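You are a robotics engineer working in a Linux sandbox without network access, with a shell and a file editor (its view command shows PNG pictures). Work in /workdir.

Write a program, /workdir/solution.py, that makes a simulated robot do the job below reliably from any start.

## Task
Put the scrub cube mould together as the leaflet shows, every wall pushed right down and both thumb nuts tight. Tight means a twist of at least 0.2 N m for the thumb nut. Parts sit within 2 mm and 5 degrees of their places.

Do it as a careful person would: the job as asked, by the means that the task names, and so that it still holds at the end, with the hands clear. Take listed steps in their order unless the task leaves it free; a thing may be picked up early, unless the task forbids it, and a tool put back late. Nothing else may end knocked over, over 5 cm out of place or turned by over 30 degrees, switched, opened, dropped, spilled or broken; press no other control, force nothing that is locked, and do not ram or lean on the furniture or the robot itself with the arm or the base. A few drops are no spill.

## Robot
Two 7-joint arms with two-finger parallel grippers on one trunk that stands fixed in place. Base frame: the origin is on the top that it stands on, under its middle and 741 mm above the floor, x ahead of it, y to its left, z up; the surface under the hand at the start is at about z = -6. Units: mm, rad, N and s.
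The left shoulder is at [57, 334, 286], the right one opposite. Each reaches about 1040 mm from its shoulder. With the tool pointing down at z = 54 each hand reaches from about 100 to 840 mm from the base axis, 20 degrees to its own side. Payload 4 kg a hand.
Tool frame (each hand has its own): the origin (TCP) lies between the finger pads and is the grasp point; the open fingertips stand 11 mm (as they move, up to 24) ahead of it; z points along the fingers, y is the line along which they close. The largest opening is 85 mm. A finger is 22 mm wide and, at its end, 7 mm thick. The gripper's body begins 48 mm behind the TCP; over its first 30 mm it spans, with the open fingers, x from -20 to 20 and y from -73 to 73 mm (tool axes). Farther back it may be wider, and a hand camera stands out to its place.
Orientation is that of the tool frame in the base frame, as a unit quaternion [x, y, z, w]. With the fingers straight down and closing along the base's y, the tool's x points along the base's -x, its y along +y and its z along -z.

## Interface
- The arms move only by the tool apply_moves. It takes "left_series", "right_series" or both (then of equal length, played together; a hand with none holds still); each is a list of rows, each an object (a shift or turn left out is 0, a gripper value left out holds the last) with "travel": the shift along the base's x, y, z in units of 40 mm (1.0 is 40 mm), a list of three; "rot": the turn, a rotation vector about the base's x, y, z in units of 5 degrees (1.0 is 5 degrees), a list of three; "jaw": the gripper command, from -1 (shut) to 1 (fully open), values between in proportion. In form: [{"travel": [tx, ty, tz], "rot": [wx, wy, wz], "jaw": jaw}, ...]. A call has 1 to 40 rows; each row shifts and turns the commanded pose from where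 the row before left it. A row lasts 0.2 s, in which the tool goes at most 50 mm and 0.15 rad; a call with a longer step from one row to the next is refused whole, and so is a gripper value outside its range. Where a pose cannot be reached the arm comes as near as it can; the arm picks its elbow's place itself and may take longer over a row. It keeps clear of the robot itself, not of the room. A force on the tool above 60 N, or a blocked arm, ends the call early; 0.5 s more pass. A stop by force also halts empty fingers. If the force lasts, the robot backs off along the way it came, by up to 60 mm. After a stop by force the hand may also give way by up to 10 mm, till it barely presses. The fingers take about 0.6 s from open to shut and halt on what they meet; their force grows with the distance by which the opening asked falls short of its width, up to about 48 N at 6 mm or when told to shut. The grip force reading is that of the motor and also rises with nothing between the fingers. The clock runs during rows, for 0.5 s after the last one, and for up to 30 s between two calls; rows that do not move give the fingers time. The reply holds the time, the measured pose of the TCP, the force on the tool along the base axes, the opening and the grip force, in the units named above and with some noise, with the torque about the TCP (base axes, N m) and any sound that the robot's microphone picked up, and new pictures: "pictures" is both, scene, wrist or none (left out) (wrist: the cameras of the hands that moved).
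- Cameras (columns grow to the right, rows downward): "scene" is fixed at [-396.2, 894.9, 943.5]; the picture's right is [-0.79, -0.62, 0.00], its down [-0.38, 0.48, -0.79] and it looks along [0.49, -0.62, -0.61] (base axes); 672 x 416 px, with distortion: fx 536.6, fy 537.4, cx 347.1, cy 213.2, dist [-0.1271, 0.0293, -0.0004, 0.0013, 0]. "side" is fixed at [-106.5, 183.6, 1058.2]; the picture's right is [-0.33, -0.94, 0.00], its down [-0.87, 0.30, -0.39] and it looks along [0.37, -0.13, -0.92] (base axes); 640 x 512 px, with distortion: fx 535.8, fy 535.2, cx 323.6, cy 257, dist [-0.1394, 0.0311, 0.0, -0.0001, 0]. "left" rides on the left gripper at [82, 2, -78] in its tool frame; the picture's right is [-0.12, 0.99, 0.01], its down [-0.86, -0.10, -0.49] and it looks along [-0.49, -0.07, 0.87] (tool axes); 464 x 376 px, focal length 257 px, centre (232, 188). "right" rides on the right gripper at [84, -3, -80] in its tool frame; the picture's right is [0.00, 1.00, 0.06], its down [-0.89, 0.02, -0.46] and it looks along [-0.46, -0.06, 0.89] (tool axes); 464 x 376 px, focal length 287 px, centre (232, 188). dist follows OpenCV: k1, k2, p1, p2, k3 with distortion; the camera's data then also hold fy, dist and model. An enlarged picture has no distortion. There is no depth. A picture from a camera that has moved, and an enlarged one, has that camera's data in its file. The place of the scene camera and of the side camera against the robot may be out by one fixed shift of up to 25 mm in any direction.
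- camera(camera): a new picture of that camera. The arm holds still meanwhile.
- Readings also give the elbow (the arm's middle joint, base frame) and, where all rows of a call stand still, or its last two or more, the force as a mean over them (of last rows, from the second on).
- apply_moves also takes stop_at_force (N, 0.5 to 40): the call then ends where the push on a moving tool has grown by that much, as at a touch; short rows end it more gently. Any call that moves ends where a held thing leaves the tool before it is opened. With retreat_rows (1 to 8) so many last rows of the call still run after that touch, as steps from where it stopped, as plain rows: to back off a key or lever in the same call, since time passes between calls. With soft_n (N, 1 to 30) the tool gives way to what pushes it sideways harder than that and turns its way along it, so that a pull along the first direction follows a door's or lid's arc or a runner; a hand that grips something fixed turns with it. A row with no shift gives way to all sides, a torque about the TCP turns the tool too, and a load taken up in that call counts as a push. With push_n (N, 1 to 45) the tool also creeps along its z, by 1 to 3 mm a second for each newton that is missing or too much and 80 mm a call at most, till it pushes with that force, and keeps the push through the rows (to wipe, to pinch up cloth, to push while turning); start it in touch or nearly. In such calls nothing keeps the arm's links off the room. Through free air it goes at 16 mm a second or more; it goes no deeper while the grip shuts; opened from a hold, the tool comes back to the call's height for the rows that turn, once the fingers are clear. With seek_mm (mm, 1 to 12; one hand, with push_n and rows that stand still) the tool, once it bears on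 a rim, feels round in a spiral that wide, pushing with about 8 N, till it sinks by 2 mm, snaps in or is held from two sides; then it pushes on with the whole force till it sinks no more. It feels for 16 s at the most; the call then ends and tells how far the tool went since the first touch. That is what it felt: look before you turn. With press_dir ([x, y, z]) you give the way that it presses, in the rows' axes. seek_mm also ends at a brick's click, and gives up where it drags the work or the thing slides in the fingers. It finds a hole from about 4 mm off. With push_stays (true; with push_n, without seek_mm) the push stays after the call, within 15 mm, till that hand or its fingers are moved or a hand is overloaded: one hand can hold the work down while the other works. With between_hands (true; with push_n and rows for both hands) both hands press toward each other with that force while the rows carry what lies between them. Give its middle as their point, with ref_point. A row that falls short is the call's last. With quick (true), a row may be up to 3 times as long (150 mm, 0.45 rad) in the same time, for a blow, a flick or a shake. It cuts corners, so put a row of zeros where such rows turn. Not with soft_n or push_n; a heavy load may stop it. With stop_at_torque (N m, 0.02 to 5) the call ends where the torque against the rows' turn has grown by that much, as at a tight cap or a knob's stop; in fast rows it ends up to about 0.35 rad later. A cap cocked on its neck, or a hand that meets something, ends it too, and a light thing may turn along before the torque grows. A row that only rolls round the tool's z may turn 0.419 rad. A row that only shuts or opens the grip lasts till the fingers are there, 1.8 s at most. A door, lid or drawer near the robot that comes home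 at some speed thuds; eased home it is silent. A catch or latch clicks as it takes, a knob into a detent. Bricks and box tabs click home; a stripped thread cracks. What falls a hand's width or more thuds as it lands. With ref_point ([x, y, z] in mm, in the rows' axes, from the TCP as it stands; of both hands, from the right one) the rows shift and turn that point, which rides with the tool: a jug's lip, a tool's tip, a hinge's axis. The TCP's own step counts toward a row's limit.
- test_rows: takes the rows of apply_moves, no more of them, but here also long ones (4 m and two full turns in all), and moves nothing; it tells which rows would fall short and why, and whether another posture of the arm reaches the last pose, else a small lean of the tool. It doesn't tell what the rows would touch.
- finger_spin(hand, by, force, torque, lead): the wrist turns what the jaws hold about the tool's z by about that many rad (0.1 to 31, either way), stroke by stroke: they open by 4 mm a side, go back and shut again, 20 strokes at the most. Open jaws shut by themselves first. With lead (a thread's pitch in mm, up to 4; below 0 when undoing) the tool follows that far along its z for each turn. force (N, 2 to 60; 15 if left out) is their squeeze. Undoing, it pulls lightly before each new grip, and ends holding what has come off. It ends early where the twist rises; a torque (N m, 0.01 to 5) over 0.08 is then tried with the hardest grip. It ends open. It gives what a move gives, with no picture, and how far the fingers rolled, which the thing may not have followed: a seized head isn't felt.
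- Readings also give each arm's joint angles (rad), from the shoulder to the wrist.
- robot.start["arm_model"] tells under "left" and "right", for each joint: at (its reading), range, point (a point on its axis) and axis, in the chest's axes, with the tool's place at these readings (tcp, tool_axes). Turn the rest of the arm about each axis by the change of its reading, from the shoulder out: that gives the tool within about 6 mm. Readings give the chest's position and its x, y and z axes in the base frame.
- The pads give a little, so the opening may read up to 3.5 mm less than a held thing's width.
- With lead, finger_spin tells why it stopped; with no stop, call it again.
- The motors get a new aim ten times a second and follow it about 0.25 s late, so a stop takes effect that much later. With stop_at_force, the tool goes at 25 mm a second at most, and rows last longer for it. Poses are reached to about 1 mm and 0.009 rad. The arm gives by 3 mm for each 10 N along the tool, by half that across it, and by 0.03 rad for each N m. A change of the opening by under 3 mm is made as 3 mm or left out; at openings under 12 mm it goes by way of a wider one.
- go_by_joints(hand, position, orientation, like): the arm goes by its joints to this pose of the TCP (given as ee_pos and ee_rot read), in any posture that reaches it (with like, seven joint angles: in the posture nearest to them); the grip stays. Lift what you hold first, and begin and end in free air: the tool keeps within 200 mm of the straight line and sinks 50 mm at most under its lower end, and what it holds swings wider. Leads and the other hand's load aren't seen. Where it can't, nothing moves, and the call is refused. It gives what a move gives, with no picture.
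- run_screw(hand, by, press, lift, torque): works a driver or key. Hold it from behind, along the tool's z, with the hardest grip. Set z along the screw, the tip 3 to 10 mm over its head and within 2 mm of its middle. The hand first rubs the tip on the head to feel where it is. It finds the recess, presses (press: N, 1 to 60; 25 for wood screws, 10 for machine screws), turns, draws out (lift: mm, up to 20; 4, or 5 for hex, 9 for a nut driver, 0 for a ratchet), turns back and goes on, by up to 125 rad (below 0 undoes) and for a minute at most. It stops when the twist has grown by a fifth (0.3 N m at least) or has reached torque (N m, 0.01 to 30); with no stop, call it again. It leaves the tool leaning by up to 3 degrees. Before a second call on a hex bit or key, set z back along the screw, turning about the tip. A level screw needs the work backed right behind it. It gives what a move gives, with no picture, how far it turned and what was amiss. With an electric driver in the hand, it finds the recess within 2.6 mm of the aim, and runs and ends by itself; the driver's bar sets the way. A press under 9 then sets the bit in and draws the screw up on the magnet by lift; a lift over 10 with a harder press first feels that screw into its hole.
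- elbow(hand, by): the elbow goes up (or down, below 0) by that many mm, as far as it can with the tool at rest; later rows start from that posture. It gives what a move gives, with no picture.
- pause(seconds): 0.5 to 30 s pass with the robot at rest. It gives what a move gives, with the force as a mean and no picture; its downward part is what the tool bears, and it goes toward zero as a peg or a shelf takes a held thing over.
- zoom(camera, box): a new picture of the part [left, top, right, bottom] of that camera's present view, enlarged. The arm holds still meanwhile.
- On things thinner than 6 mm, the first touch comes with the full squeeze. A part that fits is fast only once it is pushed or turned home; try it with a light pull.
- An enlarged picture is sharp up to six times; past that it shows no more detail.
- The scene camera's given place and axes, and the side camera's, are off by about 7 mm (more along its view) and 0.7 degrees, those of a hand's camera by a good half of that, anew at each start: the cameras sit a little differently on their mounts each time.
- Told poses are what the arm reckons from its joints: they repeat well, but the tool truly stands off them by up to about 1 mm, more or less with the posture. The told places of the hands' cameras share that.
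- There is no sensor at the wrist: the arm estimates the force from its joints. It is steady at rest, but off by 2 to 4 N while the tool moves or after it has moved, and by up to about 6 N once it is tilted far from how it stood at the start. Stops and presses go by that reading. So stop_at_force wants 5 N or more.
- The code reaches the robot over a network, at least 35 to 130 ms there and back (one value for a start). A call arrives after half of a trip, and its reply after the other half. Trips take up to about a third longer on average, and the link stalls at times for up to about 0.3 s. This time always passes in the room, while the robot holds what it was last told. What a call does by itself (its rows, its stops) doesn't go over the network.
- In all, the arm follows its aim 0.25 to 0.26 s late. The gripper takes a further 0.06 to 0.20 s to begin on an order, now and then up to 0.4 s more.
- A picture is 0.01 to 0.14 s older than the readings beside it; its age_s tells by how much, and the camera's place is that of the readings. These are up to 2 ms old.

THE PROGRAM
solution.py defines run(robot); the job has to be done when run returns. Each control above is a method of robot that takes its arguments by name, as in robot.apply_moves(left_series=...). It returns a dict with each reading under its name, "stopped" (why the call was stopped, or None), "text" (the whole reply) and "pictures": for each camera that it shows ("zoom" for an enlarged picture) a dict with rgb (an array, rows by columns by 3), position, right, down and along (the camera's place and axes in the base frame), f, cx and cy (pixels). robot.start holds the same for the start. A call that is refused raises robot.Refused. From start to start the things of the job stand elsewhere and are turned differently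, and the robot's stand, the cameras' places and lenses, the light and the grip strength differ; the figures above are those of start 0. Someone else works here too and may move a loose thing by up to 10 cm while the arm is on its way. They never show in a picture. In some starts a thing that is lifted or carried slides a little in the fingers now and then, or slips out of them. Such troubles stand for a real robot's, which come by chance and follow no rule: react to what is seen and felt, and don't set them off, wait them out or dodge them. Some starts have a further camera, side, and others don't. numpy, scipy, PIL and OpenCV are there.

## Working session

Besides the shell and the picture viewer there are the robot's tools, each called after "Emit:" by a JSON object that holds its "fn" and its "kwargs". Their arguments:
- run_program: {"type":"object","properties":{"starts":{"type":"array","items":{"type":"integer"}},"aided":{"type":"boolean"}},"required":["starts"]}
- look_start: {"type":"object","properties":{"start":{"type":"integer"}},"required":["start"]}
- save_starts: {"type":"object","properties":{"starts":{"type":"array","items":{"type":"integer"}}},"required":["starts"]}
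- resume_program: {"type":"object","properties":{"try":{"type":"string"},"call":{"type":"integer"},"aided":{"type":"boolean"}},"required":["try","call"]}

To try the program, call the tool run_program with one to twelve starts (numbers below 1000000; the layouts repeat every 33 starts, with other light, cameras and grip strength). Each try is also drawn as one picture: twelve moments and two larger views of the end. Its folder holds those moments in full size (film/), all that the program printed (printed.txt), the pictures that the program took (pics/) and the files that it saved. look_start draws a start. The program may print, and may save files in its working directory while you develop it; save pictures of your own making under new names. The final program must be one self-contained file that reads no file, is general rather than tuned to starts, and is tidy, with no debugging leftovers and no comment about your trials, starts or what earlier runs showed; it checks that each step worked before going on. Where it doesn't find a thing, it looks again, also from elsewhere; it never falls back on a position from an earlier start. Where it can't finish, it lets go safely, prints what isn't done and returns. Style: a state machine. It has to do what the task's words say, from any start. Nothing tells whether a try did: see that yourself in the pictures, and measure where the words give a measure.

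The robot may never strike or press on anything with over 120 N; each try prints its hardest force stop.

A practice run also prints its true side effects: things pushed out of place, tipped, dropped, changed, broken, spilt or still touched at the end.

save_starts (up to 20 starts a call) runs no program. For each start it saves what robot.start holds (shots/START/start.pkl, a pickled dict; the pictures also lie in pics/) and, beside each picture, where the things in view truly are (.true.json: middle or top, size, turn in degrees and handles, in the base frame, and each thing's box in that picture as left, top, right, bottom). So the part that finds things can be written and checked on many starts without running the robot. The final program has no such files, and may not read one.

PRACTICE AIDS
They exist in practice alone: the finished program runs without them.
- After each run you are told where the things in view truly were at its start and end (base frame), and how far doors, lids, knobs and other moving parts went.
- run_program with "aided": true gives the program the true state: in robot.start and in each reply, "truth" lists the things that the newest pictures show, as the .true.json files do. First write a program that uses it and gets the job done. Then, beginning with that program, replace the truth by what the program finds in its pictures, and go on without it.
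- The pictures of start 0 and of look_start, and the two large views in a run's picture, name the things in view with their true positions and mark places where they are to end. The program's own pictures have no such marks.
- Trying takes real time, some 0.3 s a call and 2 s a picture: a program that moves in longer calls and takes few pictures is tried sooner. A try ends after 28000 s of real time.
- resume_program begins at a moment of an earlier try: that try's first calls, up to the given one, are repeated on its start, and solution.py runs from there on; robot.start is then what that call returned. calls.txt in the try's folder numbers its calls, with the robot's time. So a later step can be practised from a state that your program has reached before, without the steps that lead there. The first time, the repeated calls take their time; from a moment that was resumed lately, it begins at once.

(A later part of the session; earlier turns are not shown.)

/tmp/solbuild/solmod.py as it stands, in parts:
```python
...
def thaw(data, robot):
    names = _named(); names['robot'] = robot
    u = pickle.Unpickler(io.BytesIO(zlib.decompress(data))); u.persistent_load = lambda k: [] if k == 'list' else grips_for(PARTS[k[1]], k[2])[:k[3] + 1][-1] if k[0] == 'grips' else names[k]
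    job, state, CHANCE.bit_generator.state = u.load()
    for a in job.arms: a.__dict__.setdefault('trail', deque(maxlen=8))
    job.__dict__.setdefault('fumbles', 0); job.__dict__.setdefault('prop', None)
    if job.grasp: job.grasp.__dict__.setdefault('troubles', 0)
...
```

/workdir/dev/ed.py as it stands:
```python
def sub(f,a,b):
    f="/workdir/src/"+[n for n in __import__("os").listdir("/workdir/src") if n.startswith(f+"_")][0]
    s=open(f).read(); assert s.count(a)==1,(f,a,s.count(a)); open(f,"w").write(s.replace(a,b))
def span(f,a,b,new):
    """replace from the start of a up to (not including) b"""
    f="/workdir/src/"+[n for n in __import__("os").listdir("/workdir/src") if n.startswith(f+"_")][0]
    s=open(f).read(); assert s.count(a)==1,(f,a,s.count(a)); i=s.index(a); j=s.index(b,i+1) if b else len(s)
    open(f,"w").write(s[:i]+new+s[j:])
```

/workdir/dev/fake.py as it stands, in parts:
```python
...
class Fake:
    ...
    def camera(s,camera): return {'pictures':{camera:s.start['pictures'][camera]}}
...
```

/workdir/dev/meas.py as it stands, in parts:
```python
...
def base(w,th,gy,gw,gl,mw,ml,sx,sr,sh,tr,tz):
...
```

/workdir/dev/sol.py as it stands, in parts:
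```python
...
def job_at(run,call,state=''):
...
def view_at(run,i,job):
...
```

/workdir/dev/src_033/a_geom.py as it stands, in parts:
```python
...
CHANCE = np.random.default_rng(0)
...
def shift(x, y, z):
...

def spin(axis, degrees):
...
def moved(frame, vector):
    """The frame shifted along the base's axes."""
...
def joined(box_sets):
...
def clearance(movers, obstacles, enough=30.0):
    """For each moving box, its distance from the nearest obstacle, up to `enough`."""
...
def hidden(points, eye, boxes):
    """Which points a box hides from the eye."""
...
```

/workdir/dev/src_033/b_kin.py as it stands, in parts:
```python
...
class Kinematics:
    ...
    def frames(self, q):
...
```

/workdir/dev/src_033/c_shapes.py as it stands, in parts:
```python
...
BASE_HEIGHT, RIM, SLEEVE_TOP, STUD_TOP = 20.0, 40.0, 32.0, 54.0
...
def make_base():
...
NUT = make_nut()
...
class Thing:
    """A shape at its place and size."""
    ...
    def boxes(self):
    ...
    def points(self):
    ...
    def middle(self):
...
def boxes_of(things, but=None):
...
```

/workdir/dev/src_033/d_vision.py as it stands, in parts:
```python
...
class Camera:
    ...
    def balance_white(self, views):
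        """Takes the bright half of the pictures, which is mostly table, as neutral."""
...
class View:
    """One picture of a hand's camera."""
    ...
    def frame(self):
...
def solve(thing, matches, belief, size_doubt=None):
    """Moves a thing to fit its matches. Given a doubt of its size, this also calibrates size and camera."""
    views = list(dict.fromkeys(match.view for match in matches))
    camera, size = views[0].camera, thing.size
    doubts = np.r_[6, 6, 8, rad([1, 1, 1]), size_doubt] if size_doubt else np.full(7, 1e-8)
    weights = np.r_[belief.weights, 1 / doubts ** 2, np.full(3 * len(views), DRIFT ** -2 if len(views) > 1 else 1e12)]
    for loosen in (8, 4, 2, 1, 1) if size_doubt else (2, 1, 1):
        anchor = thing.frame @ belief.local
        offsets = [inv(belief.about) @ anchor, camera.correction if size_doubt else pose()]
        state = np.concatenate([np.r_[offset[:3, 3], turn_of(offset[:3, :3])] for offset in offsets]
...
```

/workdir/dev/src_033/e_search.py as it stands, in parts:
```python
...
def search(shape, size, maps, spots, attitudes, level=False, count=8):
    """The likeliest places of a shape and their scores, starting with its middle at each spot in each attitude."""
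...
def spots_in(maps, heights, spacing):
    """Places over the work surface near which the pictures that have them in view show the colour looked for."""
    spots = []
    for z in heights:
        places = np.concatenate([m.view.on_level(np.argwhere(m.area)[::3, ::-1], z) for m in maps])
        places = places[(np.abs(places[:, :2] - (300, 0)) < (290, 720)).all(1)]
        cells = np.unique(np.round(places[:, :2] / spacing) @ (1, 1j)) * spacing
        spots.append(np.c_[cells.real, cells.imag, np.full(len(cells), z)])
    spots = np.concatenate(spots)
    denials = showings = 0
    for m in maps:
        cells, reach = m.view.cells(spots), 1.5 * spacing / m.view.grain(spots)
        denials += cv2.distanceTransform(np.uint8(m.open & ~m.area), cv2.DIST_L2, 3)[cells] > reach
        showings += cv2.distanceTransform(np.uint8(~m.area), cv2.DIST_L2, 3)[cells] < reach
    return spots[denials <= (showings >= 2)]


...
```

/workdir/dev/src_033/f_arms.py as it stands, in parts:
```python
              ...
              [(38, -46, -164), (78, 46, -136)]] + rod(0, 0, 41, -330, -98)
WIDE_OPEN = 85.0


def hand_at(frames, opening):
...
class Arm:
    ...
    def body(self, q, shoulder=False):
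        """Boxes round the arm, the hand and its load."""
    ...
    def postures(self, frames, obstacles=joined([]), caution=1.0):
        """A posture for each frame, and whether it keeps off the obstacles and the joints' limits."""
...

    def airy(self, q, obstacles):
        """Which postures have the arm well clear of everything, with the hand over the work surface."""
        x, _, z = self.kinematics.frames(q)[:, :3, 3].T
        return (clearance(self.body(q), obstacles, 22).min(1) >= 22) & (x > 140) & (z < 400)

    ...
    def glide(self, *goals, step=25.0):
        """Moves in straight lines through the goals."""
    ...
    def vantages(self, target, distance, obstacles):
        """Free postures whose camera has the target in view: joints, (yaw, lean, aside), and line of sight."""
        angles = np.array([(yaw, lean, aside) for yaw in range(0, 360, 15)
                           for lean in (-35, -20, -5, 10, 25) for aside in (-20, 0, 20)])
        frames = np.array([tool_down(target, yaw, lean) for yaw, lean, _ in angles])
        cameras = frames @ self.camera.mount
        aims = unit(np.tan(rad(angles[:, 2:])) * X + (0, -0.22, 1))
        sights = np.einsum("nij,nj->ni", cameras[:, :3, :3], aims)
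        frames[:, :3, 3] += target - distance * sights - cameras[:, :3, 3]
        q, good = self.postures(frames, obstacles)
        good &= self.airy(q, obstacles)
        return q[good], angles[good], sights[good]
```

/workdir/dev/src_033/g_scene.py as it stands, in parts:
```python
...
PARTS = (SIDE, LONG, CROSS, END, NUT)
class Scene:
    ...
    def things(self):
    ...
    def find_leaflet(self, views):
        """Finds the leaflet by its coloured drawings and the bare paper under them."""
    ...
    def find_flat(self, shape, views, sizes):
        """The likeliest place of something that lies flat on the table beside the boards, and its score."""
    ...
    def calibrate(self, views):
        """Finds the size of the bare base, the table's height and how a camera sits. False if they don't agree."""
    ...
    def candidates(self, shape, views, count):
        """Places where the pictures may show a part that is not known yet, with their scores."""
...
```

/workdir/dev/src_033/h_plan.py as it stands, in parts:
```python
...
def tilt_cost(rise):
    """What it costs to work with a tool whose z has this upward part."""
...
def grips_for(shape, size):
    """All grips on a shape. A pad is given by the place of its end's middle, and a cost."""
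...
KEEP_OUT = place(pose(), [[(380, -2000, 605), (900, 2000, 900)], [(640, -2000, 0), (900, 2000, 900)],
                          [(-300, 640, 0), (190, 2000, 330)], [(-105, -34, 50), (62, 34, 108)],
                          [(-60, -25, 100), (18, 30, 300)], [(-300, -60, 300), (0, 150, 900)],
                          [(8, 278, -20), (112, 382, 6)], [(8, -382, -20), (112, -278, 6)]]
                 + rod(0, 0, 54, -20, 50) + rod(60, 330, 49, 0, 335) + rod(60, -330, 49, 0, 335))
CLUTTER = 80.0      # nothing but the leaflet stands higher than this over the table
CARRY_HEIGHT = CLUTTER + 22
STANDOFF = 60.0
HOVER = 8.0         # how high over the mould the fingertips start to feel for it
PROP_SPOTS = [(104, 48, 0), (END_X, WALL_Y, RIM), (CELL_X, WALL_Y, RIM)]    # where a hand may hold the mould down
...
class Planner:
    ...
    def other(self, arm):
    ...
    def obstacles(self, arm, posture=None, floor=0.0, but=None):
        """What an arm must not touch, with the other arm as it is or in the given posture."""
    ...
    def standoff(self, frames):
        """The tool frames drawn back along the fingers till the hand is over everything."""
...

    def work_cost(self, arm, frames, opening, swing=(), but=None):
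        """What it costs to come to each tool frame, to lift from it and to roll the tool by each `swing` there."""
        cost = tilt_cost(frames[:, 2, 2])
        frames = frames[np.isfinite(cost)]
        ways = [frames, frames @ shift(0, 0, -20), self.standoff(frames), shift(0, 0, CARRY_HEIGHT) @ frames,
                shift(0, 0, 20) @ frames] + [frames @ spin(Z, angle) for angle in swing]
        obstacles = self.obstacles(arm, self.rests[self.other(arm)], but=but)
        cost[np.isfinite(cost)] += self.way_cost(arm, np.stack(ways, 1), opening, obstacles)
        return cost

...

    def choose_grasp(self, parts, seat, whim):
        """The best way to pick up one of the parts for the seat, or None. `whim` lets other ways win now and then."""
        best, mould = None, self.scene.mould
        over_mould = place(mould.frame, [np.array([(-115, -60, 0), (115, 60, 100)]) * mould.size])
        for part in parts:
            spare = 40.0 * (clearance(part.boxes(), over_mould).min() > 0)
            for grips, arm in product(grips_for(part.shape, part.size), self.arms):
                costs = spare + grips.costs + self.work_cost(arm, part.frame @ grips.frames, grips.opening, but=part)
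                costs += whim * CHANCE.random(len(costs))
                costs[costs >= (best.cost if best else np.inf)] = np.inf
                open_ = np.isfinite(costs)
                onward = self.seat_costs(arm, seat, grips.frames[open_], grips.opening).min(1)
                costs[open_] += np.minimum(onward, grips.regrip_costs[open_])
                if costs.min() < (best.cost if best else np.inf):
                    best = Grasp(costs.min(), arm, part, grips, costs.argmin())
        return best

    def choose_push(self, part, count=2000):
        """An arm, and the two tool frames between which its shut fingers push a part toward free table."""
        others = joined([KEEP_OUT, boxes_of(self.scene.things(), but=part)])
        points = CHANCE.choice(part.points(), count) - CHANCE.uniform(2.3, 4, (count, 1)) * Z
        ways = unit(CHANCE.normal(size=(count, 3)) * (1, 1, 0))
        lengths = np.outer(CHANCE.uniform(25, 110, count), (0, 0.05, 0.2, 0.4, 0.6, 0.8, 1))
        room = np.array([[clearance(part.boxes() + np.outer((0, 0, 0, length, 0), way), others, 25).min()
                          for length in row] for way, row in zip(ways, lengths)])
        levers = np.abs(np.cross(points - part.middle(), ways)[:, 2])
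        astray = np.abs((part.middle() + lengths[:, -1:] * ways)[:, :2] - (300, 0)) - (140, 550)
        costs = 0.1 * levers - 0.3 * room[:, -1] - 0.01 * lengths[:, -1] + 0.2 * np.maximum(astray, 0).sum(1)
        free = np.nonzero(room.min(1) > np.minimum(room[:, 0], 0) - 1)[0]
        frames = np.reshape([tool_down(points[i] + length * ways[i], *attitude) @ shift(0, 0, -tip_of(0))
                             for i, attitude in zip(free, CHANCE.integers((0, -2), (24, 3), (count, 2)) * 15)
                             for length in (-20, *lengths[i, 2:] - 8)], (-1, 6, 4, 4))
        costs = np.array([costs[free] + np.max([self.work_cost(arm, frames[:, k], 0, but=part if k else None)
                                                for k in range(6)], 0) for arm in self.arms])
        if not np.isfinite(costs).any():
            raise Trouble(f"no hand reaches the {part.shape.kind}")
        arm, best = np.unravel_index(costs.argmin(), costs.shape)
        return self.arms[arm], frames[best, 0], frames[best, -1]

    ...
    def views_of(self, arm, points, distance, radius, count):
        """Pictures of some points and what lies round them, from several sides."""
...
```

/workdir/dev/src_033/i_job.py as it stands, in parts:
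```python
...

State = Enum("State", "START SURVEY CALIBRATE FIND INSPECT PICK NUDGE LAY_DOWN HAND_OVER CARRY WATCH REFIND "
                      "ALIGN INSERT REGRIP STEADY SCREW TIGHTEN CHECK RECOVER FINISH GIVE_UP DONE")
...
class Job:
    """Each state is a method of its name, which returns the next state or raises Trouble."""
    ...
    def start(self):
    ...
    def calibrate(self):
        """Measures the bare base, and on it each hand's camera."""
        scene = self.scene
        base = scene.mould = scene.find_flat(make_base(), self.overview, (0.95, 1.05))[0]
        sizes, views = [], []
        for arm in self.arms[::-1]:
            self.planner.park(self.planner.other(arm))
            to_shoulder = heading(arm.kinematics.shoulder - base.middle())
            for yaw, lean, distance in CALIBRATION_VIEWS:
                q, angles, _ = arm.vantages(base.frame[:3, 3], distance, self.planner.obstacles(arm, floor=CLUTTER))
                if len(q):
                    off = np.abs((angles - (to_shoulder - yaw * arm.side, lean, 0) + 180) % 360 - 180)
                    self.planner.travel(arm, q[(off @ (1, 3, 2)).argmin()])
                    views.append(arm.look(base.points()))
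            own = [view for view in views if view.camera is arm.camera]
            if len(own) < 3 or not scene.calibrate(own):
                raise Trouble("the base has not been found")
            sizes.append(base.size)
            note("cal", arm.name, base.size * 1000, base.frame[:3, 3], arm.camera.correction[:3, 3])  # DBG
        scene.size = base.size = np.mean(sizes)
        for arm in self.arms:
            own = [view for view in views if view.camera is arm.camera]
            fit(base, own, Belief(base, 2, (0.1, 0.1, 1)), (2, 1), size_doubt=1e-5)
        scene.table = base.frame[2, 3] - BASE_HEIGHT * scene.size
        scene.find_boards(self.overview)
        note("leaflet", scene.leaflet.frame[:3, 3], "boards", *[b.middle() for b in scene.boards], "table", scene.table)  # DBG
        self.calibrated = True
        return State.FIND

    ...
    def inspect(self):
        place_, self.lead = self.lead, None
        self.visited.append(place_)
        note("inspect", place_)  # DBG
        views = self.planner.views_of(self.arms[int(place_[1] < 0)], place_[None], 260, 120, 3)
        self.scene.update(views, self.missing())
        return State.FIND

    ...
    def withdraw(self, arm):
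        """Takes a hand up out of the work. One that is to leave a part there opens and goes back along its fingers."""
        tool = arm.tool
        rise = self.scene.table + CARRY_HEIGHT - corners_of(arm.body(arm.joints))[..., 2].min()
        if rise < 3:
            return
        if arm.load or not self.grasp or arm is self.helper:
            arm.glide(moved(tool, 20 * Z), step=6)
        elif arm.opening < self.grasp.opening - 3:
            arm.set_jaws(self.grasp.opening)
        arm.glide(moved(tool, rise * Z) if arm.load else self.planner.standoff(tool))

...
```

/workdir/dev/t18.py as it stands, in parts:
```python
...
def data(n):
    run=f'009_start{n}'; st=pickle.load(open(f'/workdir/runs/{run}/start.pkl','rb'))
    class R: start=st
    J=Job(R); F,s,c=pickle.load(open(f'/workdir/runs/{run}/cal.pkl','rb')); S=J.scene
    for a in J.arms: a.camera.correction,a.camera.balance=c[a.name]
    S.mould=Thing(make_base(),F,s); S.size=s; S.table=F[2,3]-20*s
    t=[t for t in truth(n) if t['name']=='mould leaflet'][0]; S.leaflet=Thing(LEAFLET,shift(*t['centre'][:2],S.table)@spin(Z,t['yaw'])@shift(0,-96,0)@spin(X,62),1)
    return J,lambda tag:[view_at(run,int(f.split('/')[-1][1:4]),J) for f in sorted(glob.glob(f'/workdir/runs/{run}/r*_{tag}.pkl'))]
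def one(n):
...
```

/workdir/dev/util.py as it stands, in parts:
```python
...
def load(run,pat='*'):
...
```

```bash
cd /workdir/dev && nproc && cat t35.py | head -40; ls ../runs/032_start126 | grep -E 'PICK|CARRY' | tail -6; sed -n 40,130p ../src/a_geom.py
```

```text
2
"""chains of regrips for a fallen nut, with height errors"""
from t25 import *
ac=lambda v:np.arccos(np.clip(v,-1,1))
def ev(i):
    rng=np.random.default_rng(i); n=i%33; k=8+i%2; J,part=setup(n,k); P=J.planner; S=J.scene; seat=SEATS[k]
    if part is None: return '-'
    S.loose=[]; roll=(180,90,180,118)[i%4]
    while True:
        part.frame=shift(rng.uniform(120,450),rng.uniform(-300,520),0)@spin(Z,rng.uniform(0,360))@spin(X,roll if roll!=118 else 62)
        part.frame[2,3]+=S.table-part.points()[:,2].min()
        if clearance(part.boxes(),joined([KEEP_OUT,boxes_of(S.things())])).min()>12: break
    out=f'{roll}:'
    for step in range(6):
        part.frame=moved(part.frame,rng.uniform(-2,1.5)*Z); S.loose=[part]
        if hasattr(S,'set_on_table'): S.set_on_table(part)
        g=P.choose_grasp([part],seat,0)
        if not g: return out+'NONE'
        S.loose=[]; g.arm.load,g.arm.hold=part,inv(g.grip); out+=f'{deg(ac(-(part.frame@g.grip)[2,2])):.0f}'
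        if np.isfinite(P.seat_costs(g.arm,seat,g.grip[None],g.opening)).any(): return out+f'>seat{deg(ac(-g.grip[2,2])):.0f}'
        try: part.frame=P.choose_rest(g,seat)
        except Trouble: return out+'NOREST'
        g.arm.load=None; out+=f'>r{deg(ac(part.frame[2,2])):.0f},'
    return out+'LOOP'
if __name__=='__main__': print(' '.join(Pool(2).map(ev,range(0,32,2),1)))
job_0356_PICK.z
job_0366_CARRY.z
job_0384_PICK.z
job_0393_CARRY.z
job_0572_PICK.z
job_0585_CARRY.z
    return Rotation.from_matrix(matrix).as_rotvec()


def pose(rotation=None, position=(0, 0, 0)):
    result = np.eye(4)
    if rotation is not None:
        result[:3, :3] = rotation
    result[:3, 3] = position
    return result


def shift(x, y, z):
    return pose(None, (x, y, z))


def spin(axis, degrees):
    return pose(turn(axis * rad(degrees)))


def apply(frame, points):
    return np.asarray(points, float) @ frame[:3, :3].T + frame[:3, 3]


def moved(frame, vector):
    """The frame shifted along the base's axes."""
    return pose(frame[:3, :3], frame[:3, 3] + vector)


def gap(a, b):
    """Distance (mm) and angle (degrees) between two frames."""
    return norm(a[:3, 3] - b[:3, 3]), deg(norm(turn_of(a[:3, :3] @ b[:3, :3].T)))


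def heading(vector):
    return deg(np.arctan2(vector[1], vector[0]))


def tool_down(position, yaw=0.0, lean=0.0):
    """A tool pose whose camera faces `yaw`; a positive lean makes it look more steeply down."""
    return pose(turn(Z * rad(yaw)) @ np.diag([-1.0, 1.0, -1.0]) @ turn(Y * rad(lean)), position)


def place(frames, boxes):
    """Boxes, given by two corners, set into frames. Each becomes five rows: axes, middle, half sizes."""
    frames, boxes = np.asarray(frames), np.asarray(boxes, float)
    axes = np.swapaxes(frames[..., :3, :3], -1, -2)
    result = np.zeros(frames.shape[:-2] + (len(boxes), 5, 3))
    result[..., :3, :] = axes[..., None, :, :]
    result[..., 3, :] = boxes.mean(1) @ axes + frames[..., None, :3, 3]
    result[..., 4, :] = np.abs(boxes[:, 1] - boxes[:, 0]) / 2
    return result


def corners_of(boxes):
    signs = np.array([(x, y, z) for x in (-1, 1) for y in (-1, 1) for z in (-1, 1)])
    return boxes[..., 3:4, :] + (signs * boxes[..., 4:, :]) @ boxes[..., :3, :]


def joined(box_sets):
    return np.concatenate([np.zeros((0, 5, 3))] + list(box_sets))


def clearance(movers, obstacles, enough=30.0):
    """For each moving box, its distance from the nearest obstacle, up to `enough`."""
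    flat = movers.reshape(-1, 5, 3)
    result = np.full(len(flat), float(enough))
    extents = [np.einsum("nij,ni->nj", np.abs(b[:, :3]), b[:, 4]) for b in (flat, obstacles)]
    apart = np.abs(flat[:, None, 3] - obstacles[:, 3]) - extents[0][:, None] - extents[1]
    i, j = np.nonzero((apart < enough).all(2))
    a, b = flat[i], obstacles[j]
    crossed = unit(np.cross(a[:, :3, None], b[:, None, :3]).reshape(-1, 9, 3) + 1e-9)
    axes = np.concatenate([a[:, :3], b[:, :3], crossed], 1)
    spans = np.concatenate([(a[:, 3] - b[:, 3])[:, None], a[:, :3] * a[:, 4, :, None], b[:, :3] * b[:, 4, :, None]], 1)
    lengths = np.abs(axes @ spans.transpose(0, 2, 1))
    np.minimum.at(result, i, (lengths[..., 0] - lengths[..., 1:].sum(2)).max(1))
    return result.reshape(movers.shape[:-2])


def hidden(points, eye, boxes):
    """Which points a box hides from the eye."""
    start = np.einsum("bij,bj->bi", boxes[:, :3], eye - boxes[:, 3])
    ray = ((points - eye) @ boxes[:, :3].reshape(-1, 3).T).reshape(len(points), len(boxes), 3) + 1e-9
    middle, half = -start / ray, (boxes[:, 4] - 0.1) / np.abs(ray)
    enter, leave = (middle - half).max(2), (middle + half).min(2)
    return ((enter < leave) & (enter > 0) & (enter < 1)).any(1)
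```

```bash
cd /workdir/dev && cat > t36.py <<'EOF'
"""why calibration had two views in 033_start211"""
from sol import *
import json
class R: start=pickle.load(open('/workdir/shots/211/start.pkl','rb'))
J=Job(R); S=J.scene
fs=sorted(glob.glob('/workdir/runs/033_start211/pics/*.png'),key=lambda f:int(os.path.basename(f).split('_')[0]))
for lo,hi in ((1,45),(55,88),(100,130)):
    V=[]
    for arm in J.arms:
        vs=[]
        for f in fs:
            n=int(os.path.basename(f).split('_')[0])
            if lo<=n<=hi and arm.name in f:
                d=json.load(open(f[:-3]+'json')); d['rgb']=cv2.imread(f)[...,::-1]; vs.append(View(d,arm.camera,85))
        arm.camera.balance_white(vs); V+=vs
    S.find_leaflet(V); b=S.mould=S.find_flat(make_base(),V,(0.95,1.05))[0]
    arm=J.arms[1]; ob=J.planner.obstacles(arm,J.planner.rests[J.arms[0]],floor=CLUTTER)
    print(b.frame[:3,3],b.size,[[len(arm.vantages(np.r_[b.frame[:2,3],z],d,ob)[0]) for d in (200,210,230)] for z in (b.frame[2,3],S.table+BASE_HEIGHT)])
print(arm.camera.mount[:3,3])
for n in range(0,35):
    R.start=pickle.load(open(f'/workdir/shots/{n}/start.pkl','rb')); K=Job(R); K.scene.leaflet=S.leaflet
    print(n,[len(a.vantages(np.r_[200,20,16.],200,K.planner.obstacles(a,K.planner.rests[K.planner.other(a)],floor=CLUTTER))[0]) for a in K.arms],end='; ')
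EOF
python t36.py
```

```text
[196.01  24.59 -19.37] 1.05 [[0, 0, 83], [184, 206, 236]]
[194.1   23.6  -18.17] 1.05 [[0, 0, 83], [182, 205, 232]]
[200.08  17.6   13.1 ] 0.95 [[157, 206, 239], [194, 206, 241]]
[ 77.1  -6.3 -78.1]
0 [183, 205]; 1 [207, 203]; 2 [152, 180]; 3 [178, 215]; 4 [187, 203]; 5 [179, 216]; 6 [200, 159]; 7 [202, 200]; 8 [199, 203]; 9 [220, 200]; 10 [200, 215]; 11 [173, 218]; 12 [202, 199]; 13 [187, 200]; 14 [199, 202]; 15 [211, 206]; 16 [217, 213]; 17 [169, 180]; 18 [214, 197]; 19 [213, 174]; 20 [204, 179]; 21 [205, 205]; 22 [194, 215]; 23 [171, 199]; 24 [203, 199]; 25 [204, 199]; 26 [124, 202]; 27 [185, 203]; 28 [201, 199]; 29 [186, 184]; 30 [171, 200]; 31 [212, 215]; 32 [204, 216]; 33 [158, 161]; 34 [196, 203]; 
```

```bash
cd /workdir/dev && cat > t37.py <<'EOF'
"""map: where can a stray nut be seen and gripped"""
from sol import *
from multiprocessing import Pool
J=job_at('032_start126',572,'PICK'); S=J.scene; P=J.planner; seat=J.seat
def ev(xy):
    part=Thing(NUT,shift(*xy,S.table),S.size); S.loose=[]
    if clearance(part.boxes(),joined([KEEP_OUT,boxes_of(S.things())])).min()<0: return '#'
    S.loose=[part]; g=P.choose_grasp([part],seat,0)
    arm=J.arms[int(xy[1]<0)]; v=len(arm.vantages(part.middle(),260,P.obstacles(arm,P.rests[P.other(arm)],floor=CLUTTER))[0])
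    c=g.arm.name[0] if g else '.'
    return c.upper() if v>10 else (c if g else ',')
if __name__=='__main__':
    ys=range(600,-601,-60); xs=(-70,-30,10,50,90,130)
    r=Pool(2).map(ev,[(x,y) for x in xs for y in ys],4)
    for i,x in enumerate(xs): print(f'{x:4}',' '.join(r[i*len(ys):(i+1)*len(ys)]))
EOF
time timeout 560 python t37.py
```

```text
 -70 , l l l l l l r r , , , r r l r r r r r r
 -30 , l l l l l r r r # # # l l l r r r r r r
  10 , l l l # # r r r # # # l l l # # r r r r
  50 r L L L # # R R L R # . L L L # # R R R R
  90 , L L L # # R R R L # # L L L # # R R R R
 130 . L L L . R R R R L # # . L L L . L R R R
real	0m54.714s
user	1m39.665s
sys	0m5.380s
```

```bash
cd /workdir/dev && cat > t38.py <<'EOF'
"""map: unobstructed vantages of the table's back strip"""
from sol import *
from multiprocessing import Pool
J=job_at('032_start126',572,'PICK'); S=J.scene; P=J.planner; seat=J.seat; S.loose=[]
def ev(xy):
    t=np.r_[xy,S.table+8.]; out=[]
    if clearance(Thing(NUT,shift(*xy,S.table),S.size).boxes(),KEEP_OUT).min()<-3: return '#'
    own=J.arms[int(xy[1]<0)]
    for arm in (own,P.other(own)):
        rest=P.rests[P.other(arm)]
        for d in (260,330):
            q,_,s=arm.vantages(t,d,P.obstacles(arm,rest,floor=CLUTTER)); sc=P.obstacles(arm,rest)
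            out.append(sum(not hidden(t[None],t-d*v,sc)[0] for v in s))
    return '%d,%d/%d,%d'%tuple(out)
if __name__=='__main__':
    ys=(540,450,403,240,160,100,47,-60,-160,-240,-420,-500); xs=(-70,-51,-30,10,61,130)
    r=Pool(2).map(ev,[(x,y) for x in xs for y in ys],4)
    print('    ',*[f'{y:>15}' for y in ys])
    for i,x in enumerate(xs): print(f'{x:4}',*[f'{v:>15}' for v in r[i*len(ys):(i+1)*len(ys)]])
EOF
time timeout 560 python t38.py; python - <<'EOF'
import glob,re,numpy as np
# heights passed while carrying
Z=[]
for f in glob.glob('/workdir/runs/0[23][269]_*/log.txt'):
    st=None;cur=[]
    for l in open(f):
        m=re.match(r'\[\d+\|\d+\] ([A-Z_]+)$',l.strip())
        if m:
            if cur: Z.append(cur)
            st=m.group(1);cur=[]
        elif st=='CARRY' and '. go_by' in l and float(re.search(r' w ([\d.]+)',l).group(1))<60:
            cur.append(eval(re.search(r'\} (\[.*?\])',l).group(1))[2])
print(len(Z),sum(len(z)>1 for z in Z),sorted(round(max(z[:-1])-z[-1]) for z in Z if len(z)>1))
EOF
```

```text
                 540             450             403             240             160             100              47             -60            -160            -240            -420            -500
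 -70         0,0/0,0         0,0/0,0         0,0/0,0         0,0/0,0         0,0/0,0         0,0/0,0         0,0/0,0         0,0/0,0         0,0/0,0         0,0/0,0         0,0/0,0         0,0/0,0
 -51         0,0/0,0         0,0/0,0         0,0/0,0         0,0/0,0         0,0/0,0         0,0/0,0         0,0/0,0         0,0/0,0         0,0/0,0         0,0/0,0         0,0/0,0         0,0/0,0
 -30         0,1/0,1         0,1/0,1         0,0/0,0         0,2/0,3         0,3/0,3         0,3/0,3               #         0,2/0,2         0,2/0,2         0,1/0,1         0,3/0,0         0,3/0,0
  10         0,9/0,1        2,13/0,2        1,10/0,1       2,13/0,14       5,19/0,23       4,22/0,24               #               #       0,25/4,20       0,17/2,13        0,19/0,0        0,25/0,0
  61       18,36/1,2       27,45/2,7       20,47/3,6     22,54/31,45     34,67/44,60     38,74/47,71     45,73/48,71     34,54/46,65     38,69/44,62     26,61/29,46       26,62/1,2       42,71/2,1
 130       58,72/3,4    93,104/13,16   102,118/21,26    99,130/91,87 116,128/123,116 124,139/136,135 132,138/135,134         0,0/0,0 122,133/124,121   108,131/93,90   105,131/12,16     126,139/6,7
263 37 [6, 22, 49, 60, 64, 65, 66, 67, 68, 68, 70, 71, 73, 73, 74, 74, 74, 75, 76, 76, 77, 78, 79, 80, 80, 81, 82, 83, 84, 87, 96, 98, 98, 102, 103, 103, 106]
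real	0m10.265s
user	0m17.939s
sys	0m0.638s
```

```bash
cd /workdir/dev && python - <<'EOF'
from ed import *
sub('f','''    def airy(self, q, obstacles):
        """Which postures have the arm well clear of everything, with the hand over the work surface."""
        x, _, z = self.kinematics.frames(q)[:, :3, 3].T
        return (clearance(self.body(q), obstacles, 22).min(1) >= 22) & (x > 140) & (z < 400)''',
'''    def airy(self, q, obstacles, front=FRONT):
        """Which postures have the arm well clear of everything, with the hand over the work surface."""
        x, _, z = self.kinematics.frames(q)[:, :3, 3].T
        return (clearance(self.body(q), obstacles, 22).min(1) >= 22) & (x > front) & (z < 400)''')
sub('f','''WIDE_OPEN = 85.0
''','''WIDE_OPEN = 85.0
FRONT = 140.0       # the hands stay ahead of this, unless they have business beside the trunk
''')
sub('f','''        good &= self.airy(q, obstacles)
        return q[good], angles''','''        good &= self.airy(q, obstacles, min(FRONT, target[0] + 80))
        return q[good], angles''')
EOF
python t38.py; cat > t39.py <<'EOF'
from sol import *
from multiprocessing import Pool
J=job_at('032_start126',572,'PICK'); S=J.scene; P=J.planner; seat=J.seat
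def ev(a):
    x,y,roll=a; part=Thing(NUT,shift(x,y,0)@spin(X,roll),S.size); part.frame[2,3]+=S.table-part.points()[:,2].min(); S.loose=[part]
    g=P.choose_grasp([part],seat,0); out=f'{a} '+(f'{g.arm.name} {g.frame[:3,2]} {g.cost:.1f}' if g else 'no grasp')
    try: arm,s,e=P.choose_push(part); out+=f' push {arm.name} {s[:3,3]} {e[:3,3]} {s[:3,2]}'
    except Trouble: out+=' no push'
    return out
if __name__=='__main__': print('\n'.join(Pool(2).map(ev,[(x,y,r) for x,y in ((-51,47),(61,403),(0,70),(50,50),(-20,330),(126,330),(60,262),(-50,160),(-50,500)) for r in (0,180)])))
EOF
time python t39.py; cat x_flip.py
```

```text
                 540             450             403             240             160             100              47             -60            -160            -240            -420            -500
 -70        5,18/0,0       10,12/0,0        5,14/0,0         1,5/3,9       3,10/8,12       2,10/8,13         1,6/3,7       3,16/3,13      10,19/7,16        2,17/4,9        7,25/0,0       23,47/0,0
 -51        5,18/0,0        9,14/0,0        5,14/0,0        2,7/5,12      8,16/10,22      4,17/13,20       2,11/4,11       5,22/7,21     12,30/10,23       5,20/4,11        8,25/0,0       24,48/0,0
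 -30        6,17/0,1       10,16/0,1        7,14/0,0       6,15/6,18     12,26/19,35     10,31/18,37               #      6,34/13,29     17,38/20,27       6,26/6,17        8,29/0,0       23,53/0,0
  10        8,22/0,1       15,25/1,2       11,23/0,1     14,32/14,31     23,50/31,50     27,58/36,58               #               #     26,56/29,46     11,38/14,28       12,41/0,0       30,60/0,0
  61       18,36/1,2       27,45/2,7       20,47/3,6     22,54/31,45     34,67/44,60     38,74/47,71     45,73/48,71     34,54/46,65     38,69/44,62     26,61/29,46       26,62/1,2       42,71/2,1
 130       58,72/3,4    93,104/13,16   102,118/21,26    99,130/91,87 116,128/123,116 124,139/136,135 132,138/135,134         0,0/0,0 122,133/124,121   108,131/93,90   105,131/12,16     126,139/6,7
(-51, 47, 0) no grasp no push
(-51, 47, 180) no grasp no push
(61, 403, 0) no grasp no push
(61, 403, 180) no grasp no push
(0, 70, 0) no grasp no push
(0, 70, 180) no grasp no push
(50, 50, 0) no grasp push right [83.98 48.54 22.35] [46.89 90.97 22.35] [-0.35 -0.35 -0.87]
(50, 50, 180) right [-0.32 -0.56 -0.77] 65.0 push right [46.7  75.86 22.78] [89.27 42.29 22.78] [-0.43 -0.25 -0.87]
(-20, 330, 0) left [ 0.64  0.   -0.77] 43.4 no push
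(-20, 330, 180) left [ 0.64 -0.   -0.77] 62.6 no push
(126, 330, 0) no grasp no push
(126, 330, 180) no grasp no push
(60, 262, 0) no grasp push right [ 33.68 246.    17.75] [139.76 248.64  17.75] [-0.25  0.43 -0.87]
(60, 262, 180) no grasp no push
(-50, 160, 0) right [-0.5   0.   -0.87] 42.5 push right [-52.23 130.64  17.8 ] [-14.65 183.19  17.8 ] [-0.5   0.   -0.87]
(-50, 160, 180) left [ 0.43 -0.25 -0.87] 62.5 push right [-32.83 181.56  23.61] [-31.15 116.7   23.61] [-0.48  0.13 -0.87]
(-50, 500, 0) left [ 0.09 -0.15 -0.98] 41.4 push left [-94.72 496.27  24.86] [ 11.4  495.6   24.86] [ 0.5   0.   -0.87]
(-50, 500, 180) left [ 0.43  0.25 -0.87] 62.5 push left [-89.62 519.82  18.31] [ -8.36 451.59  18.31] [ 0.48 -0.13 -0.87]
"""practice hook: turns the first nut upside down, then lets the program go on"""
_pick = Job.pick
def pick(self):
    if self.seat.shape is NUT and not DEBUG.get('flipped'):
        DEBUG['flipped'] = 1
        rests, kinds = NUT.rests, grips_for(NUT, self.scene.loose[0].size)
        saved = [(g.costs, g.regrip_costs) for g in kinds]
        others = self.scene.loose[1:]
        for roll, want in ((90, -0.75), (140, 0.0)):
            NUT.rests = {roll: 0}
            nut = [p for p in self.scene.loose if p not in others][0]
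            for g, (c, r) in zip(kinds, saved):
                ups, hs = np.split(nut.resting_frames()[:, :, 2].reshape(-1, 4).T, [3])
                ok = ((corners_of(hand_at(g.frames, g.opening)) @ ups).min((1, 2)) + hs > -2.4).any(1)
                g.costs, g.regrip_costs = c + 60 * np.abs(g.frames[:, 2, 2] - want) + 50 * ~ok, r * 0
            self.grasp = self.planner.choose_grasp([nut], self.seat, 0)
            self.scene.loose.remove(nut); self.planner.park(self.helper); self.take(self.grasp); self.withdraw(self.arm)
            self.lay_down(); self.inspect()
        NUT.rests = rests
        for g, (c, r) in zip(kinds, saved):
            g.costs, g.regrip_costs = c, r
        self.scene.loose = [p for p in self.scene.loose if p not in others]
        note("TEST flipped")
    return _pick(self)
def steady(self):
    raise Enough
Job.pick, Job.steady = pick, steady
real	0m35.691s
user	1m1.345s
sys	0m4.895s
```

```bash
cd /workdir/dev && cat > t40.py <<'EOF'
from sol import *
J=job_at('032_start126',572,'PICK'); S=J.scene; P=J.planner; seat=J.seat
print([b.middle() for b in S.boards],S.mould.middle(),S.table)
for x,y in ((-51,47),(61,403),(0,70),(126,330),(60,262),(50,50)):
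  for roll in (0,180):
    part=Thing(NUT,shift(x,y,0)@spin(X,roll),S.size); part.frame[2,3]+=S.table-part.points()[:,2].min(); S.loose=[part]
    for arm in J.arms:
        tot=np.zeros(11,int)
        for g in grips_for(NUT,S.size):
            f=part.frame@g.frames; f=f[np.isfinite(tilt_cost(f[:,2,2]))]
            ob=P.obstacles(arm,P.rests[P.other(arm)],but=part); ok=np.ones(len(f),bool); row=[len(f)]
            ways=[f,f@shift(0,0,-20),P.standoff(f),shift(0,0,20)@f,shift(0,0,CARRY_HEIGHT)@f]
            for w in ways: ok&=clearance(hand_at(w,g.opening),ob,6).min(1)>.5; row.append(ok.sum())
            for w in ways:
                if ok.any(): ok[ok]=arm.postures(w[ok],ob)[1]
                row.append(ok.sum())
            tot+=row
        print(x,y,roll,arm.name,tot)
EOF
python t40.py; cat ../src/b_kin.py
```

```text
[array([ 293.79, -354.76,   10.12]), array([293.15, 320.26,  -0.52])] [201.87 -35.52  28.52] -9.371482766779149
-51 47 0 left [2184    2    2    2    0    0    0    0    0    0    0]
-51 47 0 right [2184    2    2    2    0    0    0    0    0    0    0]
-51 47 180 left [2184    6    6    6    2    0    0    0    0    0    0]
-51 47 180 right [2184    6    6    6    2    0    0    0    0    0    0]
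61 403 0 left [2184   10   10   10   10   10    0    0    0    0    0]
61 403 0 right [2184   10   10   10   10   10    0    0    0    0    0]
61 403 180 left [2184   15   11   11   11   11    0    0    0    0    0]
61 403 180 right [2184   15   11   11   11   11    0    0    0    0    0]
0 70 0 left [2184    4    4    0    0    0    0    0    0    0    0]
0 70 0 right [2184    4    4    0    0    0    0    0    0    0    0]
0 70 180 left [2184    5    5    0    0    0    0    0    0    0    0]
0 70 180 right [2184    5    5    0    0    0    0    0    0    0    0]
126 330 0 left [2184   12   12   12   12   12    4    4    2    2    0]
126 330 0 right [2184   12   12   12   12    8    2    2    0    0    0]
126 330 180 left [2184   21   21   21   21   21    6    6    2    2    0]
126 330 180 right [2184   21   21   21   21   15    5    5    0    0    0]
60 262 0 left [2184   14   14   12   12   12    0    0    0    0    0]
60 262 0 right [2184   14   14   12   12   10    8    4    0    0    0]
60 262 180 left [2184   23   23   15   15   15    0    0    0    0    0]
60 262 180 right [2184   23   23   15   15    7    7    5    0    0    0]
50 50 0 left [2184   16   16   16   13    0    0    0    0    0    0]
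50 50 0 right [2184   16   16   16   13    0    0    0    0    0    0]
50 50 180 left [2184   42   42   42   37    7    0    0    0    0    0]
50 50 180 right [2184   42   42   42   37    7    7    7    2    2    2]
from a_geom import *  # DEV


# -------------------------------------------------------------- kinematics

class Kinematics:
    """Forward and inverse kinematics of one arm, for many postures at once."""

    def __init__(self, model, chest):
        points = np.array(model["point"] + [model["tcp"]], float) + chest
        axes = unit(np.array(model["axis"], float))
        tool = np.array(model["tool_axes"], float).T
        for i, angle in enumerate(model["at"]):
            back = turn(-angle * axes[i])
            points[i + 1:] = (points[i + 1:] - points[i]) @ back.T + points[i]
            axes[i + 1:] = axes[i + 1:] @ back.T
            tool = back @ tool
        self.points, self.axes, self.tool = points, np.round(axes), np.round(tool)
        self.low, self.high = np.array(model["range"], float).T
        self.shoulder = np.array([points[0, 0], points[0, 1], points[1, 2]])
        self.upper, self.fore, self.hand = np.diff(points[[1, 3, 5, 7], 2])

    def chain(self, q):
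        """Joint points with the TCP last, joint axes and tool axes."""
        q = np.atleast_2d(q)
        rotation = np.tile(np.eye(3), (len(q), 1, 1))
        points, axes = [np.tile(self.points[0], (len(q), 1))], []
        for i in range(7):
            axes.append(rotation @ self.axes[i])
            rotation = rotation @ turn(q[:, i, None] * self.axes[i])
            points.append(points[-1] + rotation @ (self.points[i + 1] - self.points[i]))
        return np.stack(points, 1), np.stack(axes, 1), rotation @ self.tool

    def frames(self, q):
        points, _, rotation = self.chain(q)
        result = np.tile(np.eye(4), (len(points), 1, 1))
        result[:, :3, :3], result[:, :3, 3] = rotation, points[:, 7]
        return result

    def slack(self, q):
        """How far the posture is from its nearest joint limit (rad)."""
        return np.minimum(q - self.low, self.high - q).min(-1)

    def solve(self, frames, swivel=0.0):
        """Elbow-up postures for tool frames, with the elbow swung aside by `swivel` (rad)."""
        frames = np.reshape(frames, (-1, 4, 4))
        reach = frames[:, :3, 3] - self.hand * frames[:, :3, 2] - self.shoulder
        length = norm(reach, axis=1, keepdims=True)
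        along = reach / length
        up = unit(Z - along * along[:, 2:])
        swivel = np.reshape(swivel, (-1, 1))
        out = up * np.cos(swivel) + np.cross(along, up) * np.sin(swivel)
        cosine = np.clip((self.upper ** 2 + length ** 2 - self.fore ** 2) / (2 * self.upper * length), -1, 0.9999)
        upper = along * cosine + out * np.sqrt(1 - cosine ** 2)
        fore = unit(reach - self.upper * upper)
        hinge = unit(np.cross(upper, fore))
        first = self._euler(np.stack([np.cross(hinge, upper), hinge, upper], 2))
        flipped = np.abs(first[:, 2]) > np.pi / 2
        first[flipped] = first[flipped] * [1, -1, 1] - np.sign(first[flipped]) * [np.pi, 0, np.pi]
        forearm = np.stack([np.cross(hinge, fore), hinge, fore], 1)
        last = self._euler(forearm @ frames[:, :3, :3] @ self.tool.T)
        bend = np.arccos(np.clip((upper * fore).sum(1), -1, 1))
        return self.refine(frames, np.c_[first, bend, last] * self.axes.sum(1))

    def refine(self, frames, q, rounds=4):
        """Postures near `q` for the frames, and whether each one reaches its frame."""
        frames, q = np.reshape(frames, (-1, 4, 4)), np.array(np.atleast_2d(q), float)
        for step in range(rounds + 1):
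            points, axes, rotation = self.chain(q)
            error = np.c_[frames[:, :3, 3] - points[:, 7],
                          300 * turn_of(frames[:, :3, :3] @ rotation.transpose(0, 2, 1))]
            if step < rounds:
                columns = np.concatenate([np.cross(axes, points[:, 7:] - points[:, :7]), 300 * axes], 2)
                normal = columns.transpose(0, 2, 1) @ columns + 25 * np.eye(6)
                q += np.clip((columns @ np.linalg.solve(normal, error[..., None]))[..., 0], -0.3, 0.3)
        return q, (norm(error, axis=1) < 1.0) & (self.slack(q) > 0)

    @staticmethod
    def _euler(m):
        """Angles about z, y and z, the middle one positive."""
        first = np.arctan2(m[:, 1, 2], m[:, 0, 2])
        middle = np.arccos(np.clip(m[:, 2, 2], -1, 1))
        both = np.arctan2(m[:, 1, 0] - m[:, 0, 1], m[:, 0, 0] + m[:, 1, 1])
        return np.c_[first, middle, (both - first + np.pi) % (2 * np.pi) - np.pi]
```

```bash
cd /workdir/dev && python - <<'EOF'
from ed import *
sub('h','''swing=(), but=None):
        """What it costs to come to each tool frame, to lift from it and to roll the tool by each `swing` there."""''',
'''swing=(), but=None, lift=CARRY_HEIGHT):
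        """What it costs to come to each tool frame, to rise from it by `lift` and to roll by each `swing` there."""''')
sub('h','''self.standoff(frames), shift(0, 0, CARRY_HEIGHT) @ frames,
                shift(0, 0, 20) @ frames] +''','''self.standoff(frames), shift(0, 0, lift) @ frames,
                shift(0, 0, min(lift, FIRST_LIFT)) @ frames] +''')
sub('h','''STANDOFF = 60.0
''','''FIRST_LIFT = 20.0   # how far a hand rises slowly before it leaves the work
STANDOFF = 60.0
''')
sub('i','arm.glide(moved(tool, 20 * Z), step=6)','arm.glide(moved(tool, FIRST_LIFT * Z), step=6)')
sub('h','''    def choose_grasp(self, parts, seat, whim):''','''    def choose_grasp(self, parts, seat, whim, lift=CARRY_HEIGHT):''')
sub('h','''                costs = spare + grips.costs + self.work_cost(arm, part.frame @ grips.frames, grips.opening, but=part)
                costs += whim * CHANCE.random(len(costs))
''','''                costs = self.work_cost(arm, part.frame @ grips.frames, grips.opening, but=part, lift=lift)
                costs += spare + grips.costs + whim * CHANCE.random(len(costs))
''')
sub('h','''        costs = np.array([costs[free] + np.max([self.work_cost(arm, frames[:, k], 0, but=part if k else None)
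                                                for k in range(6)], 0) for arm in self.arms])
''','''        costs = costs[free] + np.max([[self.work_cost(arm, frames[:, k], 0, but=part if k else None, lift=FIRST_LIFT)
                                       for arm in self.arms] for k in range(6)], 0)
''')
EOF
cat > t41.py <<'EOF'
from sol import *
from multiprocessing import Pool
J=job_at('032_start126',572,'PICK'); S=J.scene; P=J.planner; seat=J.seat
def ev(i):
    rng=np.random.default_rng(i); S.loose=[]
    while True:
        c=np.array([(0,0),(60,330),(0,0),(60,330),(60,-330)][i%5]); a=rng.uniform(0,7); p=c+rng.uniform(66,95)*np.array([np.cos(a),np.sin(a)])
        if i<4: p=np.array([(-51,47),(61,403)][i//2])
        part=Thing(NUT,shift(*p,0)@spin(Z,rng.uniform(0,360))@spin(X,(0,180,43)[i%2 if i<4 else i%3]),S.size); part.frame[2,3]+=S.table-part.points()[:,2].min()
        if i<4 or p[0]>-75 and clearance(part.boxes(),joined([KEEP_OUT,boxes_of(S.things())])).min()>-1: break
    S.loose=[part]; r=[bool(P.choose_grasp([part],seat,0,l)) for l in (102,0)]
    if not r[0]:
        try: P.choose_push(part); r.append(True)
        except Trouble: r.append(False)
    else: r.append(True)
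    return p.round(),r
if __name__=='__main__':
    R=Pool(2).map(ev,range(64)); A=np.array([r for _,r in R]); print(R[:4]); print(A.mean(0),A.any(1).mean()); print([p.tolist() for p,r in R if not any(r)])
EOF
time python t41.py
```

```text
[(array([-51,  47]), [False, False, False]), (array([-51,  47]), [False, False, False]), (array([ 61, 403]), [False, False, False]), (array([ 61, 403]), [False, False, False])]
[0.55 0.62 0.7 ] 0.734375
[[-51, 47], [-51, 47], [61, 403], [61, 403], [71.0, -54.0], [-61.0, 39.0], [-30.0, 73.0], [-60.0, 39.0], [28.0, 60.0], [-10.0, 309.0], [-57.0, 56.0], [83.0, 404.0], [51.0, -60.0], [-52.0, -62.0], [65.0, -63.0], [-43.0, 51.0], [-7.0, 263.0]]
real	1m23.508s
user	2m20.740s
sys	0m11.080s
```

```bash
cd /workdir/dev && python - <<'EOF'
from ed import *
sub('h','''    def choose_grasp(self, parts, seat, whim, lift=CARRY_HEIGHT):''','''    def choose_grasp(self, parts, seat, whim):''')
sub('h','''                costs = self.work_cost(arm, part.frame @ grips.frames, grips.opening, but=part, lift=lift)
                costs += spare + grips.costs + whim * CHANCE.random(len(costs))
''','''                costs = spare + grips.costs + self.work_cost(arm, part.frame @ grips.frames, grips.opening, but=part)
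                costs += whim * CHANCE.random(len(costs))
''')
sub('e','(300, 0)) < (290, 720))','(255, 0)) < (335, 720))')
sub('i','''        views = self.planner.views_of(self.arms[int(place_[1] < 0)], place_[None], 260, 120, 3)
''','''        distance = 260 if place_[0] > FRONT / 2 else 330
        views = self.planner.views_of(self.arms[int(place_[1] < 0)], place_[None], distance, 120, 3)
''')
sub('i','''        sizes, views = [], []
        for arm in self.arms[::-1]:''','''        base.frame[2, 3] = scene.table + BASE_HEIGHT    # from afar, its size and its height cannot be told apart
        sizes, views = [], []
        for arm in self.arms[::-1]:''')
EOF
cat > t42.py <<'EOF'
"""calibration from the nominal height with either size; candidates behind x=10"""
from sol import *
from multiprocessing import Pool
solmod.note=lambda *a:None
def views(run,J,tag,top=30):
    return [view_at(run,int(f.split('/r')[-1][:3]),J) for f in sorted(glob.glob(f'/workdir/runs/{run}/r*_{tag}.pkl')) if int(f.split('/r')[-1][:3])<top]
def ev(run):
    out=run
    try:
        for size in (.95,1.05):
            J=job_at(run,60,'CALIBRATE'); S=J.scene; V=views(run,J,'survey',9); C=views(run,J,'calibrate',19)
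            b=S.mould=S.find_flat(make_base(),V,(size,))[0]; out+=f' z{b.frame[2,3]:.0f}'; b.frame[2,3]=S.table+BASE_HEIGHT
            for arm in J.arms[::-1]: out+=f' {S.calibrate([v for v in C if v.camera is arm.camera])} {b.size:.3f}'
        J=thaw(open(sorted(glob.glob(f'/workdir/runs/{run}/job_*FIND.z'))[0],'rb').read(),None)[0]; S=J.scene; V=views(run,J,'survey',9); out+=f' was {S.size:.3f} |'
        for sh in PARTS:
            c=list(S.candidates(sh,V,40)); out+=f' {next((i for i,t in enumerate(c) if t.middle()[0]<10),"-")}'
    except Exception as e: out+=repr(e)
    return out
if __name__=='__main__':
    runs=[os.path.basename(os.path.dirname(f)) for f in sorted(glob.glob('/workdir/runs/0[23][269]_*/r000_survey.pkl'))]
    for r in Pool(2).imap(ev,runs): print(r,flush=True)
EOF
time timeout 570 python t42.py
```

```text
026_start106 z29 True 0.985 True 0.985 z4 True 0.985 True 0.985 was 0.985 | - - - - -
026_start107 z20 True 1.030 True 1.030 z11 True 1.030 True 1.030 was 1.030 | - - - - -
026_start109 z9 True 0.929 True 0.933 z-11 True 0.929 True 0.933 was 0.931 | - - - - 18
026_start110 z28 True 1.007 True 1.006 z2 True 1.008 True 1.006 was 1.007 | - - - - -
026_start114 z35 True 1.048 True 1.050 z16 True 1.048 True 1.050 was 1.049 | - - - - -
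026_start115 z22 True 0.977 True 0.974 z-7 True 0.977 True 0.974 was 0.976 | - - - - -
026_start116 z9 True 0.962 True 0.959 z-10 True 0.962 True 0.959 was 0.961 | - 24 - - 18
026_start117 z5 True 0.938 True 0.940 z-7 True 0.938 True 0.940 was 0.939 | - - - - -
029_start103 z28 True 1.059 True 1.059 z15 True 1.059 True 1.059 was 1.059 | - - - - -
029_start105 z28 True 0.981 True 0.981 z19 True 0.981 True 0.981 was 0.981 | - 20 - - -
029_start118 z22 True 1.054 True 1.057 z15 True 1.054 True 1.057 was 1.056 | - - - - -
029_start119 z32 True 1.022 True 1.021 z12 True 1.022 True 1.021 was 1.021 | - 17 - - -
029_start120 z16 True 0.939 True 0.937 z1 True 0.939 True 0.937 was 0.938 | - 12 - - -
029_start121 z17 True 0.970 True 0.969 z-1 True 0.970 True 0.969 was 0.970 | - - - - -
029_start122 z24 True 1.063 True 1.065 z19 True 1.063 True 1.065 was 1.064 | - - - - -
032_start126 z32 True 0.982 True 0.985 z5 True 0.982 True 0.985 was 0.984 | - - - - -
032_start127 z27 True 1.068 True 1.069 z17 True 1.068 True 1.069 was 1.069 | - - - - -
032_start128 z19 True 0.943 True 0.942 z-16 True 0.943 True 0.942 was 0.943 | - - - - -
032_start129 z20 True 0.929 True 0.930 z1 True 0.929 True 0.930 was 0.929 | - - - - -
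032_start130 z15 True 1.004 True 1.005 z0 True 1.004 True 1.005 was 1.005 | - 24 - - -
032_start131 z32 True 1.054 True 1.054 z19 True 1.054 True 1.054 was 1.054 | - - - - -
032_start150 z9 True 0.938 True 0.937 z-2 True 0.938 True 0.937 was 0.938 | - - - - -
032_start156 z27 True 0.999 True 0.996 z9 True 0.999 True 0.996 was 0.998 | - - - - -
real	7m20.661s
user	14m4.829s
sys	0m3.616s
```

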